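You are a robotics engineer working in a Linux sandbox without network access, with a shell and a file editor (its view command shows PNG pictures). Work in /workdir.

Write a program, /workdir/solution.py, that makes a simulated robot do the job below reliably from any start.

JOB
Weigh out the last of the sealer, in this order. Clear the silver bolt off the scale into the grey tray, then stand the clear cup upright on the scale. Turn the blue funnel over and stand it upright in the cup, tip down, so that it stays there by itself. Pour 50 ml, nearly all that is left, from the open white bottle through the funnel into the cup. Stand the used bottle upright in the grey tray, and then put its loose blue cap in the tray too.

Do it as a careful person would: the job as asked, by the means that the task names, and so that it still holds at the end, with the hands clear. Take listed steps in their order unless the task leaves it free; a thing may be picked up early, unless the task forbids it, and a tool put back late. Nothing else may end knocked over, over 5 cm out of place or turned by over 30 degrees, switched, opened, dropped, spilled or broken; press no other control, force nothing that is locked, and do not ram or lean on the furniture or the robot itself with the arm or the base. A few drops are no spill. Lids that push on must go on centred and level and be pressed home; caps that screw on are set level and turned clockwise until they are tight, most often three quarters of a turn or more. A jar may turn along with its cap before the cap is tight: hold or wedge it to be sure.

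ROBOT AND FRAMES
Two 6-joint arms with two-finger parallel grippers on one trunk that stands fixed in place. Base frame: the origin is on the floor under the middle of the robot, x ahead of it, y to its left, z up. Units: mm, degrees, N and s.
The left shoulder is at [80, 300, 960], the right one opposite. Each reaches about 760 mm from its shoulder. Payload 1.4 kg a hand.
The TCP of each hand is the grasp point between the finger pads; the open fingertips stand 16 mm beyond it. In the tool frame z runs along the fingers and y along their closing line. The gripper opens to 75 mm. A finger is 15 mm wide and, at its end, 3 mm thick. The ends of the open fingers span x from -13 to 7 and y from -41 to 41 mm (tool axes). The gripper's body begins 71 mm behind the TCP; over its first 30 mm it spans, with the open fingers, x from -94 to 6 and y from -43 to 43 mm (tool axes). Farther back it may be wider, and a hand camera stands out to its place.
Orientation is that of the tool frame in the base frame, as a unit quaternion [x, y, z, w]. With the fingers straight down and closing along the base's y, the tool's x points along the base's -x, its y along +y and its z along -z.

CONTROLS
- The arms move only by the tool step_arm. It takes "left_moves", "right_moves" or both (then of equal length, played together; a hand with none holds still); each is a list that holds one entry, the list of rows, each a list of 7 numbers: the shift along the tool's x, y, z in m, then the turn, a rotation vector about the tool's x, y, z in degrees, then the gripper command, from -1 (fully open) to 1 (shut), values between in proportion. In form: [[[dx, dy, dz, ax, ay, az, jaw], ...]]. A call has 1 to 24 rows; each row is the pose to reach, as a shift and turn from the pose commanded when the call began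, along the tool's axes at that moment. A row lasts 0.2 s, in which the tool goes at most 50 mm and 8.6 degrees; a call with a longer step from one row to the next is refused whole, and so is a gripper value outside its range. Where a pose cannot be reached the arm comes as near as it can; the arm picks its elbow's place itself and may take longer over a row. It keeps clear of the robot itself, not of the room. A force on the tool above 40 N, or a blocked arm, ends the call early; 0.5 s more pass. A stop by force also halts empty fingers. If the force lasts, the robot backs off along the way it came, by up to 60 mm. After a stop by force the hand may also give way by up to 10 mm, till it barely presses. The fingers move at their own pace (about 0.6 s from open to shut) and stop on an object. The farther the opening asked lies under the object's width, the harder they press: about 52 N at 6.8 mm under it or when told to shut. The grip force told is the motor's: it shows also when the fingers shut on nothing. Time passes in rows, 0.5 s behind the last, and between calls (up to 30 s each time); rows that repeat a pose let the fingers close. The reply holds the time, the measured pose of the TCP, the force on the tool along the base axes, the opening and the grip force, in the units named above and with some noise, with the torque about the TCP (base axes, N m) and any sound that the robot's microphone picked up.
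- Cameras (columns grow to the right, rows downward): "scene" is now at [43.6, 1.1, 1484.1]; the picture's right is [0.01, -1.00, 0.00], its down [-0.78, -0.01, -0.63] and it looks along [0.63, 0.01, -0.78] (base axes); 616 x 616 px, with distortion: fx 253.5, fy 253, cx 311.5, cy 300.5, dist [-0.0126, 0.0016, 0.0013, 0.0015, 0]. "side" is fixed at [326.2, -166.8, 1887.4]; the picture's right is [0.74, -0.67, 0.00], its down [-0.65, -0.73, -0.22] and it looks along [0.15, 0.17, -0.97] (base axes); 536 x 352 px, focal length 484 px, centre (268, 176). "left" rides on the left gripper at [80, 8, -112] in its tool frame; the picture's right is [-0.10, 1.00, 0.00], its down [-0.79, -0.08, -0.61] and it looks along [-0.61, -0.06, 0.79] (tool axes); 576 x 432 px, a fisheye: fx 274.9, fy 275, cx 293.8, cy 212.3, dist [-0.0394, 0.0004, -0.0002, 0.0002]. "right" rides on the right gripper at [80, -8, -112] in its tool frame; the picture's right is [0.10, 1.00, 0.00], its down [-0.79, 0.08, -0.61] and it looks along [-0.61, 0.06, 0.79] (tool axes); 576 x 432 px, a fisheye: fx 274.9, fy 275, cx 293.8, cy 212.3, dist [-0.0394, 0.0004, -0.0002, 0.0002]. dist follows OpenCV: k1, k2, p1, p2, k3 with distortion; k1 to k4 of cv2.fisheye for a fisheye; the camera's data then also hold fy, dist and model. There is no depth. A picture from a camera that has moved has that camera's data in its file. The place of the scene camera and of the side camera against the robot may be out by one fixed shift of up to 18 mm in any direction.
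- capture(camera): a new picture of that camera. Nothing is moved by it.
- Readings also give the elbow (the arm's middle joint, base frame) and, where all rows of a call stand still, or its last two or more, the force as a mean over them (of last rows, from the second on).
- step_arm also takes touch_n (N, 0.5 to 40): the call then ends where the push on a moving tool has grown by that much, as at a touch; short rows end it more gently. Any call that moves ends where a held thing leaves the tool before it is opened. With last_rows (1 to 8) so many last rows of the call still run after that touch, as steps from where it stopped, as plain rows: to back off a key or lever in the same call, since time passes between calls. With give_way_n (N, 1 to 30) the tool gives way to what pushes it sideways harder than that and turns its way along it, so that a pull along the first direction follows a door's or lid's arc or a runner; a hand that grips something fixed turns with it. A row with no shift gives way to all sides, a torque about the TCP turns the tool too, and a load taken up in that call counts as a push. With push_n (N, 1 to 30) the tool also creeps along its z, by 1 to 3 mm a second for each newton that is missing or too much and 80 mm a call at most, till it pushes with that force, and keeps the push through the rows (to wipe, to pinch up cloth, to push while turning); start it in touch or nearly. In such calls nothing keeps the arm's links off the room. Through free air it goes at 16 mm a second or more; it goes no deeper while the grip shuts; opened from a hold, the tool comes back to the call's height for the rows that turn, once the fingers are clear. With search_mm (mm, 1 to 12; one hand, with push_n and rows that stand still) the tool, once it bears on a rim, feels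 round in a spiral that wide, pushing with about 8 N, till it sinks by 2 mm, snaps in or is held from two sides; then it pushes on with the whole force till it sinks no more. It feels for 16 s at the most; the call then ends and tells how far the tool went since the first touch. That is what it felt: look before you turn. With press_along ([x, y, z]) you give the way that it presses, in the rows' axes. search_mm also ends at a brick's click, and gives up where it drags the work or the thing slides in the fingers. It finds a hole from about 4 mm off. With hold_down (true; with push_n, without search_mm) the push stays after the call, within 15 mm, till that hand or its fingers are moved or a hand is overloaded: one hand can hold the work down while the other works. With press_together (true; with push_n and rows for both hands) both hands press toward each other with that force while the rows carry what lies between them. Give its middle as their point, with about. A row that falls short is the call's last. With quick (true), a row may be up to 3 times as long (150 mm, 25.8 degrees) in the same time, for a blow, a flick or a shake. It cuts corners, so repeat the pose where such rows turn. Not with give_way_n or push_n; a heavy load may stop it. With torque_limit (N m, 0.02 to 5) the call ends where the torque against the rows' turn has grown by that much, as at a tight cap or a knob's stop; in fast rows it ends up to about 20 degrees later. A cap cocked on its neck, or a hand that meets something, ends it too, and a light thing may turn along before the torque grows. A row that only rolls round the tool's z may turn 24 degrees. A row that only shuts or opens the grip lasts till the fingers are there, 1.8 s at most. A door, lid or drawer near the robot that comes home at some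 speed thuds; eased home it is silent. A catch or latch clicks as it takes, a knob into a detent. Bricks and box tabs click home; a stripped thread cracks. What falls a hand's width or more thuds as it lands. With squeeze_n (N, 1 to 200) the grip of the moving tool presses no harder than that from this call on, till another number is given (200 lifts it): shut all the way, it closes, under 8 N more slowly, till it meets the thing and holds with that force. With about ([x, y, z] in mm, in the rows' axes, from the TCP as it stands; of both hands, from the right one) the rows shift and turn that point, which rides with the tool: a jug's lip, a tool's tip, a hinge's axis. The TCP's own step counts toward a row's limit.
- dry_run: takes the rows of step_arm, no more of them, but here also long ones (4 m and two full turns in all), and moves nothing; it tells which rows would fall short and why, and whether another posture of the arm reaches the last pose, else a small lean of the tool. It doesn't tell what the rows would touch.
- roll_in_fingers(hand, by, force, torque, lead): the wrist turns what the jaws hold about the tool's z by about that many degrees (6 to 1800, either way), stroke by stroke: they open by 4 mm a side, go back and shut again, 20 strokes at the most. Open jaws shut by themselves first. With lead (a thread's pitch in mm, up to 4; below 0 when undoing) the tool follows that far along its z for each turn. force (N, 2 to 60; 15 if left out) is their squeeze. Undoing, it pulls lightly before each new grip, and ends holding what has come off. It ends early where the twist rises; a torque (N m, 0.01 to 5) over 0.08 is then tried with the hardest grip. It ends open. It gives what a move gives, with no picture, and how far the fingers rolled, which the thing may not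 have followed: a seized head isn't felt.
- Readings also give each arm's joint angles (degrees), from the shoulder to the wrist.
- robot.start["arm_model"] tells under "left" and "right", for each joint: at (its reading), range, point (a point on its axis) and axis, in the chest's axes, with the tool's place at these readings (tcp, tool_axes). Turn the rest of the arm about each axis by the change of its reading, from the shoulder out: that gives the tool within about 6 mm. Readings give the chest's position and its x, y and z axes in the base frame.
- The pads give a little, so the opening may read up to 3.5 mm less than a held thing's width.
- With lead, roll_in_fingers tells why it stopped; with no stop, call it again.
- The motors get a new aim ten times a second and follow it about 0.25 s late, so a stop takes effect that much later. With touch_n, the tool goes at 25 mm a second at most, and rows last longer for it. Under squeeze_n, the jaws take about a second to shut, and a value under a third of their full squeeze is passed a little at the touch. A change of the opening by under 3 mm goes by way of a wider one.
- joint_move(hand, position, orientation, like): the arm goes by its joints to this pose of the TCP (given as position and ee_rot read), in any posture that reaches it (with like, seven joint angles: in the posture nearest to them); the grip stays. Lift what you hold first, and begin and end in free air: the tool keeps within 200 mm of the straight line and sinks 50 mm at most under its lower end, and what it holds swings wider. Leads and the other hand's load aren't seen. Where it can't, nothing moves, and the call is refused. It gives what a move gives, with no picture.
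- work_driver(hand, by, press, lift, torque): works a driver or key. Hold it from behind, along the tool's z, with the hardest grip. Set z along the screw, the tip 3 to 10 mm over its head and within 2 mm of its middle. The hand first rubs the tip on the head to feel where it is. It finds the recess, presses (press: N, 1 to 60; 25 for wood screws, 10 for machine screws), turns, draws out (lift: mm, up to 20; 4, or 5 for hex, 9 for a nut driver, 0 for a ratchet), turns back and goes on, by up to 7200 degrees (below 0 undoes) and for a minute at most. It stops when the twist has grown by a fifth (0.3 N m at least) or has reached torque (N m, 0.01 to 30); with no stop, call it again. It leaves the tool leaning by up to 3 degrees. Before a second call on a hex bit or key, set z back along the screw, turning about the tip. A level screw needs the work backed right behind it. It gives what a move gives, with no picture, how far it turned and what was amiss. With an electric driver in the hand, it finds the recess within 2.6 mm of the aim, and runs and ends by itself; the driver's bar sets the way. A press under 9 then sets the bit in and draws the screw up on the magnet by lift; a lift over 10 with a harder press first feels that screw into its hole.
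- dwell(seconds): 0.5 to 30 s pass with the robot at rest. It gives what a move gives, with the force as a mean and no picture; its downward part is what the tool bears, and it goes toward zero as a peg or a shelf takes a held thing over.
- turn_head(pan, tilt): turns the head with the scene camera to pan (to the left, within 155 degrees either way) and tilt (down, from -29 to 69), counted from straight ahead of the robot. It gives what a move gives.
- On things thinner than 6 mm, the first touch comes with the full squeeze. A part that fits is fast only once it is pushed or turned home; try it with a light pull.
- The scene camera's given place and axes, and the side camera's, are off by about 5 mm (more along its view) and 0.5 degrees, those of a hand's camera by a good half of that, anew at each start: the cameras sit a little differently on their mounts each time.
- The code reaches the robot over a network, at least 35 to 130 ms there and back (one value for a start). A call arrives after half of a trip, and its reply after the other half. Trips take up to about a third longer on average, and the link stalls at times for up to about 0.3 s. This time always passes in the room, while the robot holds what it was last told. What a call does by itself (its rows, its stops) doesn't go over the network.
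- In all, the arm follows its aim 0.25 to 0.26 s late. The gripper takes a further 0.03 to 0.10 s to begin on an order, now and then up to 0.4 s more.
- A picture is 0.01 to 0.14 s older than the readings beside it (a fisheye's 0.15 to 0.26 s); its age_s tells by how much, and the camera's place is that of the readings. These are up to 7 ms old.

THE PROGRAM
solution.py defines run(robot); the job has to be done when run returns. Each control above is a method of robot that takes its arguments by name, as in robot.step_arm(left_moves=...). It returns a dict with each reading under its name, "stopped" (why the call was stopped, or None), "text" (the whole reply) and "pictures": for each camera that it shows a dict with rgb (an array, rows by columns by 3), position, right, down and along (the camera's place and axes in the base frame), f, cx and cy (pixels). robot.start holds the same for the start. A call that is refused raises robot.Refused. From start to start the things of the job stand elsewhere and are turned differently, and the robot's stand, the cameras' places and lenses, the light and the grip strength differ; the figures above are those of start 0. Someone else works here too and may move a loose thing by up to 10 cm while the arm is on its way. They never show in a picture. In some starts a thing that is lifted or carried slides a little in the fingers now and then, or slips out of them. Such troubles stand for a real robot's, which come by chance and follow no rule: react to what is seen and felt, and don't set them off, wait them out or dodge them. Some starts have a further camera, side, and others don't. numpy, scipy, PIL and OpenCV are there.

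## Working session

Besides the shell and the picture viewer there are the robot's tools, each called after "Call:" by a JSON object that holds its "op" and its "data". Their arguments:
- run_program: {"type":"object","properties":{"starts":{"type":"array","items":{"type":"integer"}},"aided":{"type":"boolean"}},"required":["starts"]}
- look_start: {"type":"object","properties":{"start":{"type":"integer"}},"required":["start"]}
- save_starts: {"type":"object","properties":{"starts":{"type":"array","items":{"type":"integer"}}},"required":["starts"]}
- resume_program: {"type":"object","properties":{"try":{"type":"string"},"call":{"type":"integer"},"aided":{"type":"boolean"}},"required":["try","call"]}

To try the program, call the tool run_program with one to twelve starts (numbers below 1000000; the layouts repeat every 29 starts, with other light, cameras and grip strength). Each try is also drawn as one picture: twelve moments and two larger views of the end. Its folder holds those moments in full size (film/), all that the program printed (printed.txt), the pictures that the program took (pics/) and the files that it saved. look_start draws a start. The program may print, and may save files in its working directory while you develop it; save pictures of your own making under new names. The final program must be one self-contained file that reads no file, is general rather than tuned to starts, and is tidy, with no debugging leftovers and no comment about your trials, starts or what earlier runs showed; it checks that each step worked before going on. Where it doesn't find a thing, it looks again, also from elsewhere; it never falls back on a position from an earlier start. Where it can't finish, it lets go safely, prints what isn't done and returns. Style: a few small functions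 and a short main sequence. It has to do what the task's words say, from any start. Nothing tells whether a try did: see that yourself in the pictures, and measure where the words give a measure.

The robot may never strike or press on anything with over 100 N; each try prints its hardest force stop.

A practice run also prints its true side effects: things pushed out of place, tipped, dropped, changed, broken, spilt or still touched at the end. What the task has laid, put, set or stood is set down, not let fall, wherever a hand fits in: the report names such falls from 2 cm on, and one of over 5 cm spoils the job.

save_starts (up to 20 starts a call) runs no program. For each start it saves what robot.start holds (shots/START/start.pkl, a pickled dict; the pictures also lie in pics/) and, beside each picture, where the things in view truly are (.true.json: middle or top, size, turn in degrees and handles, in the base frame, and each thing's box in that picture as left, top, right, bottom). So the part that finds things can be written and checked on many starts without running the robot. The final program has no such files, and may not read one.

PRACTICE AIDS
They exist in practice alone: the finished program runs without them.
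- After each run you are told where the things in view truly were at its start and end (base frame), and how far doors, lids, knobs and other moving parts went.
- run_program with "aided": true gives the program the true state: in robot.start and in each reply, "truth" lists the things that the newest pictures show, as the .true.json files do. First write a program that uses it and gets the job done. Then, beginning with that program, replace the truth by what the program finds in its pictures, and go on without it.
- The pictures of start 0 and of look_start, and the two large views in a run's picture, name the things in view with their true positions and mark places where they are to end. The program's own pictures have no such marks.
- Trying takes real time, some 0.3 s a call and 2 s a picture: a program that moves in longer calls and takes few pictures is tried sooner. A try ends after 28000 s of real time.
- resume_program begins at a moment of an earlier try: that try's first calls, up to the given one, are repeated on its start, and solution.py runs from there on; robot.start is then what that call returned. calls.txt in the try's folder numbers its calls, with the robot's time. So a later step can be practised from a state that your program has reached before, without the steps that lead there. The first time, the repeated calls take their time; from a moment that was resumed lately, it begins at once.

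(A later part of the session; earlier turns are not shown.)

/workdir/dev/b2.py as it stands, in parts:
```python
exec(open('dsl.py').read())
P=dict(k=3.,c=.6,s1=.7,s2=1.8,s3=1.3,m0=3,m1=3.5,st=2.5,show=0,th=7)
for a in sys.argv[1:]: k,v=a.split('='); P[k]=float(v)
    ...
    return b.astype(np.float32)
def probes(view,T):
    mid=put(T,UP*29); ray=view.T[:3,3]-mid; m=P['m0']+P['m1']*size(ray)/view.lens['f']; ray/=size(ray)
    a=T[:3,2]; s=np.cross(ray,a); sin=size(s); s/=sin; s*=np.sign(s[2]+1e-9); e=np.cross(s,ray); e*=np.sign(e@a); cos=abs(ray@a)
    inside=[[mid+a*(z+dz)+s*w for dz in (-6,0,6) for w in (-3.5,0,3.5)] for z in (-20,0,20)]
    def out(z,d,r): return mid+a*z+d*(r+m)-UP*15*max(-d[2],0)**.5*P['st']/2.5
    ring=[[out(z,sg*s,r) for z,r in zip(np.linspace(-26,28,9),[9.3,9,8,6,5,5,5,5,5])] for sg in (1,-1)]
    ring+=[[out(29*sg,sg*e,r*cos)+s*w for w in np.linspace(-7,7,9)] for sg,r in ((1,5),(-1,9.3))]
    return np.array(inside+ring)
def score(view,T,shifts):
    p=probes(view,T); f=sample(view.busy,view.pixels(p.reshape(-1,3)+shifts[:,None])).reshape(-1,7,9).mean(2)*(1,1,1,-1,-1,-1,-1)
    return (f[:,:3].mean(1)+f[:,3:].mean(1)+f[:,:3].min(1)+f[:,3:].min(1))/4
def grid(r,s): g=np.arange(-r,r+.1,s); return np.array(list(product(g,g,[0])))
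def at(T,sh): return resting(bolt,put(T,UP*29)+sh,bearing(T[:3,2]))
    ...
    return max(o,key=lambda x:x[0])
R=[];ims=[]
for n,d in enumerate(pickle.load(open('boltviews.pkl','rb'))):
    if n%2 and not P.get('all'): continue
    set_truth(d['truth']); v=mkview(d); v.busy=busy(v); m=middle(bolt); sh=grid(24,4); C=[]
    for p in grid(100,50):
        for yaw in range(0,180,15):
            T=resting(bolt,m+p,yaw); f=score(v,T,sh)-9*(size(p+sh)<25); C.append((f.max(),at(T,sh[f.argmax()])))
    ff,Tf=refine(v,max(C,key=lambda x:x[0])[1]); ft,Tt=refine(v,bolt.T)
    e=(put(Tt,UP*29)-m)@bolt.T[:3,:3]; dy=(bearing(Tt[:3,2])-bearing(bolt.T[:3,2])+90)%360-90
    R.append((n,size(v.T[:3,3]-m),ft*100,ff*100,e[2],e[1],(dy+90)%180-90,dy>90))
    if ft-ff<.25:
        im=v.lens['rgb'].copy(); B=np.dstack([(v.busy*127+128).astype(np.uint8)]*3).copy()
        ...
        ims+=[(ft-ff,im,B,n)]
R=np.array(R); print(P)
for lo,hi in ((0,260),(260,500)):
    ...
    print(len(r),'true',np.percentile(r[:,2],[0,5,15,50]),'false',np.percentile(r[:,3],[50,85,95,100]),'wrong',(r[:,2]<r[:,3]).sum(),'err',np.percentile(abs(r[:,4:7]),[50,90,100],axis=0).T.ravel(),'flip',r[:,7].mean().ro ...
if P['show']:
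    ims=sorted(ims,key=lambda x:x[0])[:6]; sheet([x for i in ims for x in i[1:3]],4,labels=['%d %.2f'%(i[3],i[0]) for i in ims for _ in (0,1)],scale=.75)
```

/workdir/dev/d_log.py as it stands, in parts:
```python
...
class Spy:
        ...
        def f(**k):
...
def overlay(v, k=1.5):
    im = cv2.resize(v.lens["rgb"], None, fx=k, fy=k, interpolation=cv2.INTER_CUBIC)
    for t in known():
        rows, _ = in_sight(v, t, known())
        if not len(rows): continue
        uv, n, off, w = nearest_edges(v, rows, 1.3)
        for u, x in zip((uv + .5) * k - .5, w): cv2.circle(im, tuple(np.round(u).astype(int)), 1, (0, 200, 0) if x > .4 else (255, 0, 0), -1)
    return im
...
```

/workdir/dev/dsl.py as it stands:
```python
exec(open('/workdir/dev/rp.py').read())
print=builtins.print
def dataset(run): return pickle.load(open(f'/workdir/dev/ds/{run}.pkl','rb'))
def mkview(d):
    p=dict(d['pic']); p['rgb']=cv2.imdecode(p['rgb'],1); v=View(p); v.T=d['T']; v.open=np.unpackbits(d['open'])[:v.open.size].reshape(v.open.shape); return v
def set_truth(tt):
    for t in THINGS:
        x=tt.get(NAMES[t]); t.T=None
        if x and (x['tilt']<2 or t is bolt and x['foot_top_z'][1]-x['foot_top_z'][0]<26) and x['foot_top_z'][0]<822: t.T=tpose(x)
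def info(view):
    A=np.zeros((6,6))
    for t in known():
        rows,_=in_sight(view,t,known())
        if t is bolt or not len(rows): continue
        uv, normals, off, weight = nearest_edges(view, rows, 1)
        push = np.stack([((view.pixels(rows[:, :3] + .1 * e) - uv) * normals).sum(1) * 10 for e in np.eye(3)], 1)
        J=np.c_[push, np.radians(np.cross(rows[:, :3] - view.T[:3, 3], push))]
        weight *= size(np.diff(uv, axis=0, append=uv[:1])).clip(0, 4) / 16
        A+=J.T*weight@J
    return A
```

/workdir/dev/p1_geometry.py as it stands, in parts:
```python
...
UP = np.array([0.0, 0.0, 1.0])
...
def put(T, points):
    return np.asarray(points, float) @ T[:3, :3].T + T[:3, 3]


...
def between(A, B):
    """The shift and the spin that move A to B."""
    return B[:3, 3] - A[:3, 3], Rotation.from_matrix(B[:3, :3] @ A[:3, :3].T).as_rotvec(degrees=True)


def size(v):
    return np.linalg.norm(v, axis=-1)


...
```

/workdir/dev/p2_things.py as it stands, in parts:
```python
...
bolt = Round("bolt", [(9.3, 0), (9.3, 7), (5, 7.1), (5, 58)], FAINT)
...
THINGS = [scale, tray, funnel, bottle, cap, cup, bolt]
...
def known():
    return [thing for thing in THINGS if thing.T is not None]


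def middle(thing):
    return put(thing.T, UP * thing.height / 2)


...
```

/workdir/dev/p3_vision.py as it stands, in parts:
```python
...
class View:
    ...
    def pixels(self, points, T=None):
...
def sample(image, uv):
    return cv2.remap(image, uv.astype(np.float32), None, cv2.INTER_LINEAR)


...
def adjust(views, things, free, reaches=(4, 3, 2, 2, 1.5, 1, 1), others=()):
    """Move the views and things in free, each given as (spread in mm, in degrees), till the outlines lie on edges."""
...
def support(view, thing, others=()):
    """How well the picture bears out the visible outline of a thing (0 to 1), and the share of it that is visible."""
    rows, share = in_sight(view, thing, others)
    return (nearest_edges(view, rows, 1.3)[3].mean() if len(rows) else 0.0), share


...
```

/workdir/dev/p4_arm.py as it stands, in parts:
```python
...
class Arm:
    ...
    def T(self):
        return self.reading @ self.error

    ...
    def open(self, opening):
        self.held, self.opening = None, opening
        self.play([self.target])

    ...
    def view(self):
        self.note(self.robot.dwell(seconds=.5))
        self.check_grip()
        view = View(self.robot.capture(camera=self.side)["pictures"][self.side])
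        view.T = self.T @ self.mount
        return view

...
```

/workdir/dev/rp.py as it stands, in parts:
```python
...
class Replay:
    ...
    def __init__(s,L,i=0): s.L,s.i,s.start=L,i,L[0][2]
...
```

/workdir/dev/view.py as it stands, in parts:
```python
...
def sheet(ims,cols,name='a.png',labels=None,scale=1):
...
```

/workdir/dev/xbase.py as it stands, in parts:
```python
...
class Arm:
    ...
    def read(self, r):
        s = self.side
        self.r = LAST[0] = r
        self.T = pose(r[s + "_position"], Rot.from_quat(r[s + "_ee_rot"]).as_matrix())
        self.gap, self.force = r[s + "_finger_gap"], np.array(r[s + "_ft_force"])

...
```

View /workdir/dev/a.png

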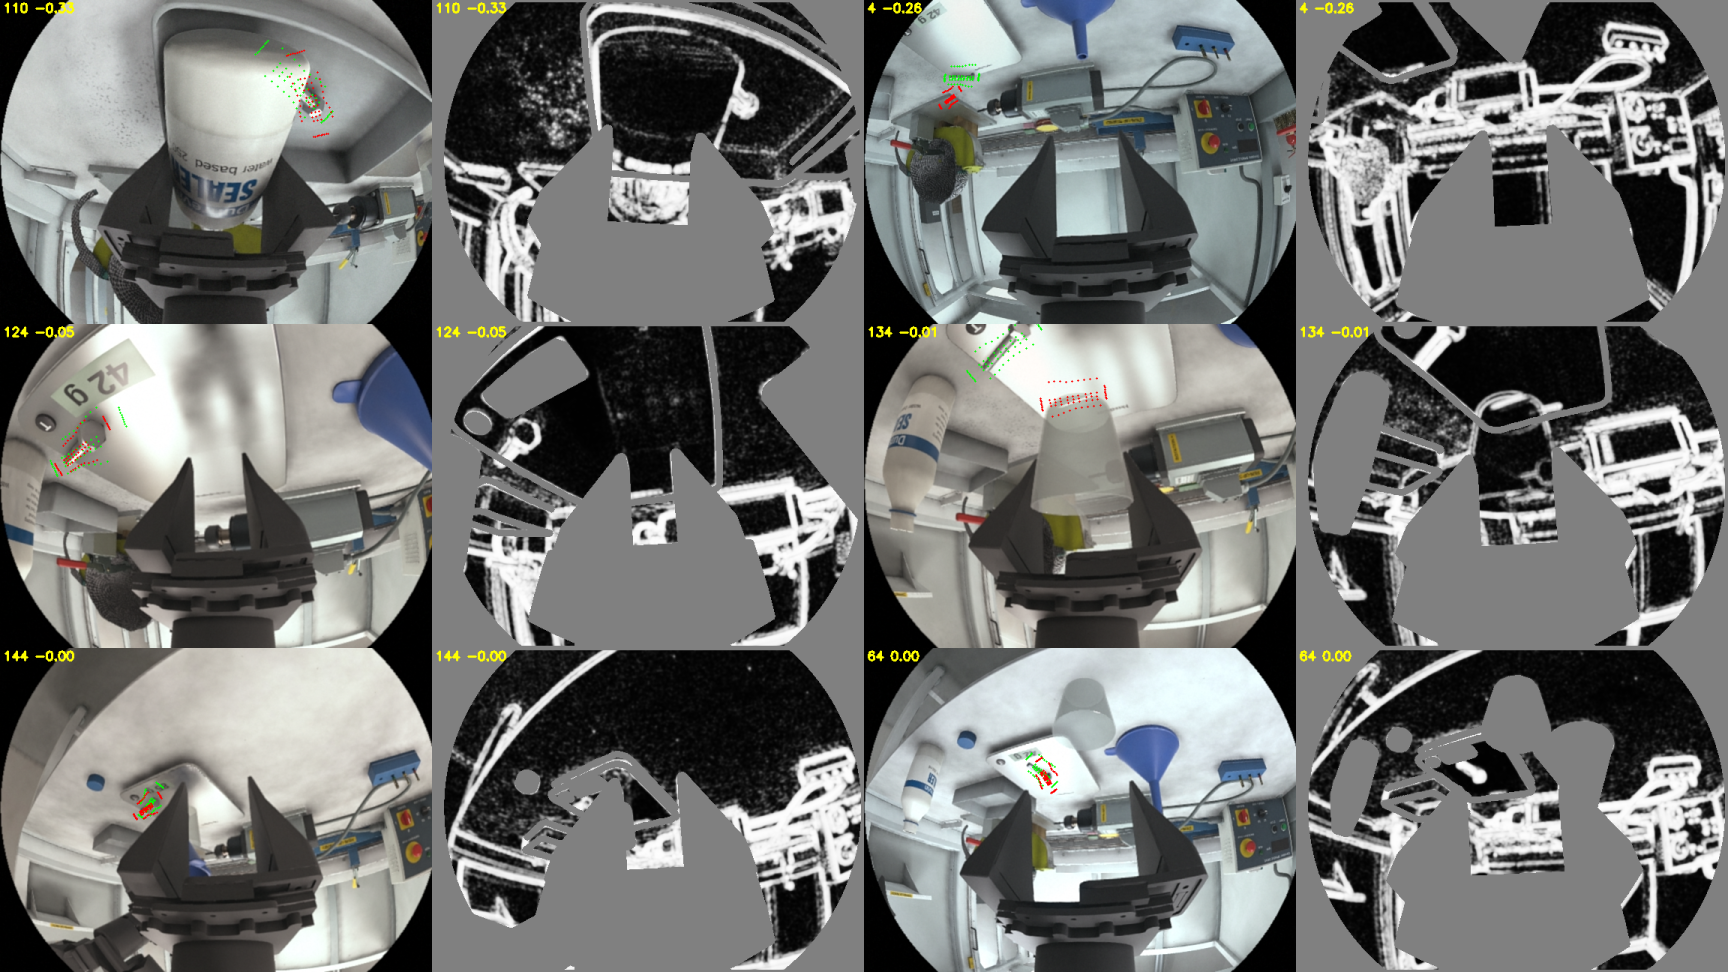

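```bash
cd /workdir/dev; python3 - <<'E'
s=open('b2.py').read()
a=s.index('def probes'); b=s.index('def grid')
s=s[:a]+'''def probes(view,T):
    mid=put(T,UP*29); ray=view.T[:3,3]-mid; px=size(ray)/view.lens['f']; ray/=size(ray)
    a=T[:3,2]; s=np.cross(ray,a); s/=size(s); e=np.cross(s,ray); e*=np.sign(e@a); cos=abs(ray@a)
    def rim(m,low):
        def out(z,d,r): return mid+a*z+d*(r+m*px)-UP*low*max(-d[2],0)**P['pw']
        sides=[[out(z,sg*s,r) for z,r in zip(np.linspace(-26,27,9),[8.5,7,5,5,5,5,5,5,5])] for sg in (1,-1)]
        return sides+[[out(29*sg,sg*e,r*cos*(1-w*w)**.5)+s*w*r for w in np.linspace(-.8,.8,9)] for sg,r in ((1,5),(-1,8.5))]
    return np.array(rim(P['mi'],0)+rim(P['mo'],P['low']))
def score(view,T,shifts):
    p=probes(view,T); f=sample(view.busy,view.pixels(p.reshape(-1,3)+shifts[:,None])).reshape(-1,2,4,9).mean(3); f=(f[:,0]-f[:,1])/2
    return f.mean(1)*(1-P['mn'])+f.min(1)*P['mn']
'''+s[b:]
s=s.replace("m0=3,m1=3.5,st=2.5","mi=-.5,mo=6,low=12,pw=1,mn=.3")
s=s.replace("    if n%2 and not P.get('all'): continue\n    set_truth(d['truth']);","    set_truth(d['truth']); e=d['T'][:3,3]-middle(bolt)\n    if e[2]<.42*size(e) or n in (109,110,134): continue\n    0;")
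s=s.replace("for p in grid(100,50):","for p in grid(100,50)[:99 if P.get('full') else 1]:").replace("size(p+sh)<25","size(p+sh)<40").replace("print(P)","print(sys.argv[1:])")
open('b2.py','w').write(s)
E
export OMP_NUM_THREADS=1; time (for a in "mi=-.5" "mi=.7 mo=5" "k=5 c=1" "low=6" ; do python3 b2.py $a; done > o1 & for a in "s2=1.3 s3=1 mo=5"  "low=16 pw=2" "mn=0" "k=4 c=1 s2=1.3 s3=.8 mo=4 mi=-1"; do python3 b2.py $a; done > o2; wait); cat o1 o2
```

```text
['mi=-.5']
77 true [32.6 39.8 42.6 64.7] false [ 8.7 15.3 20.2 24.8] wrong 0 err [ 1.2  4.4  7.1  1.   4.1  5.4  3.   6.  12. ] flip 0.01
59 true [28.  34.  42.3 61.9] false [ 8.9 16.8 18.5 23. ] wrong 0 err [ 1.8  4.6  7.   1.8  4.9  6.9  3.  12.  12. ] flip 0.03
['mi=.7', 'mo=5']
77 true [26.3 30.5 34.4 54.5] false [ 8.4 14.1 17.5 22. ] wrong 0 err [ 1.   4.4  6.4  1.   3.5  5.4  3.   6.  12. ] flip 0.01
59 true [27.3 31.8 35.6 50.6] false [ 8.2 14.3 16.  18. ] wrong 0 err [ 1.4  3.8  6.4  1.6  4.2  6.9  3.   9.  12. ] flip 0.05
['k=5', 'c=1']
77 true [27.9 33.1 38.8 55.4] false [ 9.4 16.  21.5 24.2] wrong 0 err [ 1.   4.2  7.1  1.2  4.2  5.8  0.   6.  12. ] flip 0.05
59 true [29.4 33.6 37.9 55. ] false [ 9.4 15.7 18.4 24.4] wrong 0 err [ 1.8  4.6  5.8  1.7  4.8  6.9  3.   9.6 12. ] flip 0.12
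['low=6']
77 true [32.3 36.  40.9 64.2] false [ 8.7 15.5 18.2 25.7] wrong 0 err [ 1.2  4.4  7.1  1.1  4.5  5.8  3.   6.  12. ] flip 0.01
59 true [28.3 32.6 41.6 59.7] false [ 8.8 16.4 17.2 24.5] wrong 0 err [ 1.8  4.6  7.   1.9  5.1  6.9  3.   9.  12. ] flip 0.05
['s2=1.3', 's3=1', 'mo=5']
77 true [28.7 36.3 39.9 60.9] false [ 9.  16.7 19.  23.2] wrong 0 err [ 1.1  4.4  7.1  1.2  3.5  5.4  3.   6.  12. ] flip 0.03
59 true [31.1 35.3 41.2 60.4] false [ 8.6 16.1 17.7 23. ] wrong 0 err [ 1.6  4.6  7.   1.7  4.   6.9  3.   9.6 12. ] flip 0.03
['low=16', 'pw=2']
77 true [32.6 38.4 41.6 64.7] false [ 8.7 15.4 19.9 25.5] wrong 0 err [ 1.2  4.6  7.1  1.   4.1  5.4  3.   6.  12. ] flip 0.01
59 true [27.9 35.2 42.3 62. ] false [ 8.8 16.3 18.1 22.3] wrong 0 err [ 1.7  4.   7.   1.9  4.6  6.9  3.  12.  12. ] flip 0.03
['mn=0']
77 true [42.6 45.7 53.2 69.8] false [12.8 22.1 27.5 29.2] wrong 0 err [ 0.9  4.1  7.1  1.   4.2  5.4  3.   6.  12. ] flip 0.0
59 true [39.2 46.1 53.5 68. ] false [12.9 22.4 24.6 30.6] wrong 0 err [ 1.6  4.   7.   1.7  4.4  6.9  3.  12.  12. ] flip 0.1
['k=4', 'c=1', 's2=1.3', 's3=.8', 'mo=4', 'mi=-1']
77 true [25.  31.3 36.9 55.6] false [ 8.8 15.5 19.6 24.8] wrong 0 err [ 1.   4.1  7.1  1.   3.8  5.8  3.   6.  12. ] flip 0.04
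59 true [28.9 35.5 39.4 58.1] false [ 8.8 16.1 19.8 25.4] wrong 0 err [ 1.4  4.6  7.   1.4  4.1  6.9  3.   9.  12. ] flip 0.02
real	1m16.993s
user	2m25.206s
sys	0m4.589s
```

```bash
cd /workdir/dev; python3 - <<'E'
s=open('b2.py').read()
a=s.index('    if ft-ff<.25'); b=s.index('R=np.array(R)')
s=s[:a]+'''    if P['show']:
        c=v.pixels(m); M=np.array([[2,0,140-2*c[0]],[0,2,110-2*c[1]]]); im=cv2.warpAffine(v.lens['rgb'],M,(280,220)); B=cv2.warpAffine(np.dstack([(v.busy*127+128).astype(np.uint8)]*3),M,(280,220))
        for T,col,I in ((Tt,(0,255,0),B),(bolt.T,(255,0,0),im)):
            for u in v.pixels(probes(v,T).reshape(-1,3)): cv2.circle(I,(2*(u-c)+(140,110)).round().astype(int),1,col,-1)
        ims+=[(ft,im,B,n)]
'''+s[b:]
s=s.replace("[:6]; sheet([x for i in ims for x in i[1:3]],4,","[:24:2]; sheet([x for i in ims for x in i[1:3]],6,").replace("scale=.75","scale=.9")
open('b2.py','w').write(s)
E
export OMP_NUM_THREADS=1; python3 b2.py show=1
```

```text
['show=1']
77 true [32.6 39.8 42.6 64.7] false [ 8.7 15.3 20.2 24.8] wrong 0 err [ 1.2  4.4  7.1  1.   4.1  5.4  3.   6.  12. ] flip 0.01
59 true [28.  34.  42.3 61.9] false [ 8.9 16.8 18.5 23. ] wrong 0 err [ 1.8  4.6  7.   1.8  4.9  6.9  3.  12.  12. ] flip 0.03
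```

View /workdir/dev/a.png

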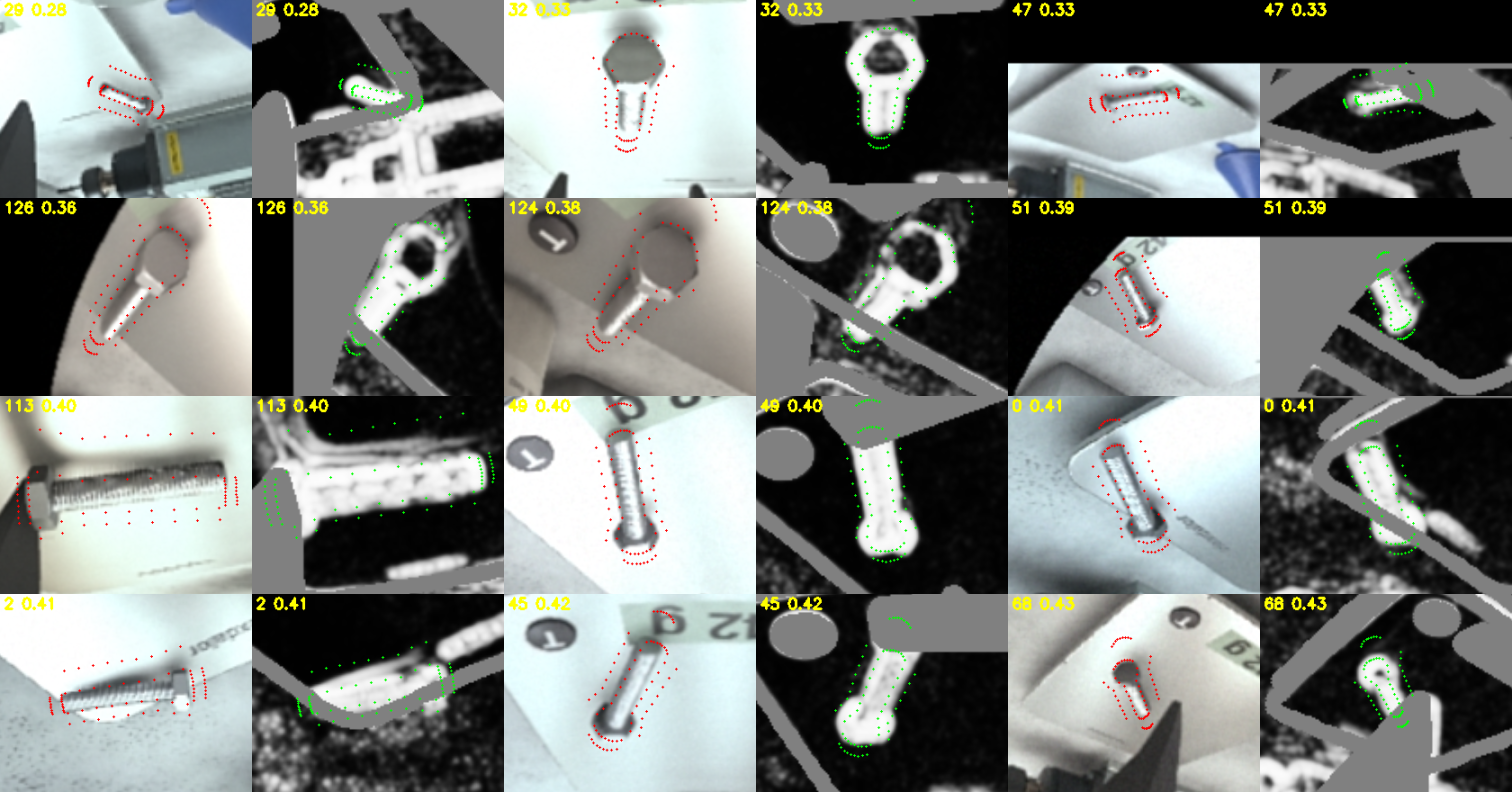

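```bash
cd /workdir/dev; python3 - <<'E'
s=open('b2.py').read()
s=s.replace("    e=(put(Tt,UP*29)-m)@","""    if P.get('edge'):
        T0=bolt.T; bolt.T=Tt; adjust([v],[bolt],{bolt:((3,3,0),(0,0,5))},(3,2,1.5,1)[int(P['edge'])-1:],known()); Tt,bolt.T=bolt.T,T0
    e=(put(Tt,UP*29)-m)@""")
s=s.replace("R=[];ims=[]","R=[];ims=[]\nif P.get('any'): bolt.__init__('bolt',[(9,0),(9,7),(5,7.1),(5,58)],(P['any'],0,1))")
s=s.replace("return f.mean(1)*(1-P['mn'])","return f@(P['ws'],P['ws'],.5-P['ws'],.5-P['ws'])*(1-P['mn'])").replace("mn=.3","mn=.2,ws=.3")
open('b2.py','w').write(s)
E
export OMP_NUM_THREADS=1; time (for a in "th=5" "th=3" "th=5 edge=1" "th=5 full=1" ; do python3 b2.py $a; done > o1 & for a in "th=5 edge=2"  "th=5 edge=1 any=.2" "th=5 edge=2 any=.2" "th=5 mi=0 mo=5.5 low=9 s2=1.5 s3=1.1" "th=7 full=1"; do python3 b2.py $a; done > o2; wait); cat o1 o2
```

```text
['th=5']
77 true [39.  45.3 49.9 67.1] false [10.8 20.1 23.8 25.7] wrong 0 err [ 1.2  4.5  7.1  1.2  4.1  5.4  0.   6.  12. ] flip 0.0
59 true [34.8 42.6 48.6 64.4] false [ 9.9 18.5 20.5 35.9] wrong 0 err [ 1.7  4.2  7.   1.7  4.4  6.9  3.  12.  12. ] flip 0.02
['th=3']
77 true [39.4 45.6 51.1 67.9] false [11.6 20.8 26.7 30.1] wrong 0 err [ 1.   4.4  7.1  1.   3.8  5.4  3.   6.  12. ] flip 0.0
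59 true [37.2 44.7 50.8 64.3] false [ 9.1 19.3 21.7 39. ] wrong 0 err [ 1.4  4.6  5.8  1.6  4.4  6.9  3.  12.  12. ] flip 0.02
['th=5', 'edge=1']
77 true [39.  45.3 49.9 67.1] false [10.8 20.1 23.8 25.7] wrong 0 err [ 1.1  4.8  6.2  0.9  3.4  6.9  1.4  5.1 10.8] flip 0.0
59 true [34.8 42.6 48.6 64.4] false [ 9.9 18.5 20.5 35.9] wrong 0 err [ 1.2  3.7  7.4  2.3  6.8  9.5  4.1 11.  13.4] flip 0.02
['th=5', 'full=1']
77 true [39.  45.3 49.9 67.1] false [32.2 37.8 42.4 44.8] wrong 0 err [ 1.2  4.5  7.1  1.2  4.1  5.4  0.   6.  12. ] flip 0.0
59 true [34.8 42.6 48.6 64.4] false [33.1 45.4 50.4 59.5] wrong 3 err [ 1.7  4.2  7.   1.7  4.4  6.9  3.  12.  12. ] flip 0.02
['th=5', 'edge=2']
77 true [39.  45.3 49.9 67.1] false [10.8 20.1 23.8 25.7] wrong 0 err [ 1.   4.7  6.2  0.8  3.2  6.1  1.3  4.9 10.8] flip 0.0
59 true [34.8 42.6 48.6 64.4] false [ 9.9 18.5 20.5 35.9] wrong 0 err [ 1.3  3.7  7.3  2.1  6.2  9.1  3.3 11.  13.2] flip 0.02
['th=5', 'edge=1', 'any=.2']
77 true [39.  45.3 49.9 67.1] false [10.8 20.1 23.8 25.7] wrong 0 err [ 0.9  4.8  6.3  1.   3.6  7.2  1.5  4.8 10.9] flip 0.0
59 true [34.8 42.6 48.6 64.4] false [ 9.9 18.5 20.5 35.9] wrong 0 err [ 1.2  3.9  7.1  2.1  6.5  9.2  3.6 10.8 12.4] flip 0.02
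['th=5', 'edge=2', 'any=.2']
77 true [39.  45.3 49.9 67.1] false [10.8 20.1 23.8 25.7] wrong 0 err [ 0.9  4.7  6.3  1.   3.6  6.8  1.5  5.1 11.1] flip 0.0
59 true [34.8 42.6 48.6 64.4] false [ 9.9 18.5 20.5 35.9] wrong 0 err [ 1.1  4.   7.2  2.   6.4  8.3  3.5 10.9 12.2] flip 0.02
['th=5', 'mi=0', 'mo=5.5', 'low=9', 's2=1.5', 's3=1.1']
77 true [36.1 41.  46.9 62.6] false [10.6 18.3 20.6 28.3] wrong 0 err [ 1.2  4.5  6.4  1.   4.1  5.4  0.   4.2 12. ] flip 0.0
59 true [35.8 41.9 47.5 60.9] false [ 9.1 16.  19.1 34. ] wrong 0 err [ 1.7  3.9  6.2  1.5  4.2  6.9  3.  12.  12. ] flip 0.02
['th=7', 'full=1']
77 true [37.7 42.9 48.4 66.8] false [31.2 37.5 40.5 44.8] wrong 0 err [ 1.   4.4  7.1  1.2  4.1  5.4  3.   6.  12. ] flip 0.0
59 true [34.5 40.9 47.5 64.3] false [33.4 45.  50.4 54.3] wrong 2 err [ 1.7  4.6  7.   1.7  4.3  6.9  3.  12.  12. ] flip 0.02
real	2m13.181s
user	4m9.678s
sys	0m4.589s
```

```bash
cd /workdir/dev; cat > s1.py <<'E'
exec(open('dsl.py').read())
RUNS=[os.path.basename(f)[:-4] for f in sorted(glob.glob('ds/*.pkl'))]
keep=[]; rad=[]
for run in RUNS:
    U=[]
    for d in dataset(run):
        if d['fit']<.55 or d['rows']<150 or any(size(between(d['T'],u['T']))@(1,3)<30 and (d['cam']!='scene' or d['i']-u['i']<50) for u in U): continue
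        U.append(d)
    keep+=U
    for c in ('left','right'):
        v=[mkview(d) for d in U if d['cam']==c][:5]; M=np.max([x.rgb.max(2) for x in v],0); y,x=np.indices(M.shape); r=np.hypot(x-v[0].lens['cx']+.5,y-v[0].lens['cy']+.5)
        rad.append((round(v[0].lens['f']),round(np.percentile(r[(M<14)&(r>270)],.5)),round(r[M>60].max())))
print(rad,len(keep)); pickle.dump(keep,open('views.pkl','wb'))
S={t:[] for t in THINGS}
for n,d in enumerate(keep):
    set_truth(d['truth']); v=mkview(d)
    for t in known():
        f,sh=support(v,t,known())
        if sh>.45: S[t].append((f,n,d['cam']=='scene'))
for t in THINGS: print(t.name,*(np.percentile([x[0] for x in S[t] if x[2]==h],[0,2,10,50])*100 for h in (0,1)))
ims=[];lab=[]
for t in (cup,bottle,tray):
  for f,n,_ in sorted(S[t])[:12:2]:
    set_truth(keep[n]['truth']); v=mkview(keep[n]); c=v.pixels(middle(t))*1.5; ims.append(cv2.getRectSubPix(overlay(v),(300,300),tuple(c))); lab.append('%s %d %.2f'%(keep[n]['run'],keep[n]['i'],f))
sheet(ims,6,labels=lab,scale=.9)
E
OMP_NUM_THREADS=1 python3 s1.py
```

```text
[(275, 294, 294), (275, 294, 294), (275, 295, 296), (275, 294, 294), (275, 295, 295), (275, 295, 295), (275, 295, 295), (275, 295, 295), (275, 294, 294), (275, 294, 294), (275, 294, 294), (275, 294, 294), (275, 294, 295), (275, 294, 294), (275, 294, 294), (275, 295, 295), (275, 294, 294), (275, 294, 294), (275, 294, 294), (275, 295, 295), (275, 294, 294), (275, 294, 294), (275, 294, 294), (275, 294, 294), (275, 294, 295), (275, 294, 294), (275, 295, 295), (275, 294, 294), (275, 294, 294), (275, 293, 294), (275, 294, 295), (275, 293, 294)] 281
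scale [41.9 54.2 61.8 72.2] [69.6 70.2 71.6 86.8]
tray [17.5 46.5 52.5 65.2] [23.2 41.3 59.2 68.6]
funnel [42.9 52.2 60.4 71.2] [77.1 77.4 78.1 80.4]
bottle [42.4 45.4 49.7 56.1] [42.6 42.7 45.3 56.9]
cap [58.9 62.4 67.3 75.9] [76.4 77.3 79.3 81.9]
cup [17.6 29.2 48.2 73.8] [39.4 42.7 47.8 86.2]
bolt [ 1.7  8.  15.1 36.9] [ 2.8  8.6 22.5 52.6]
```

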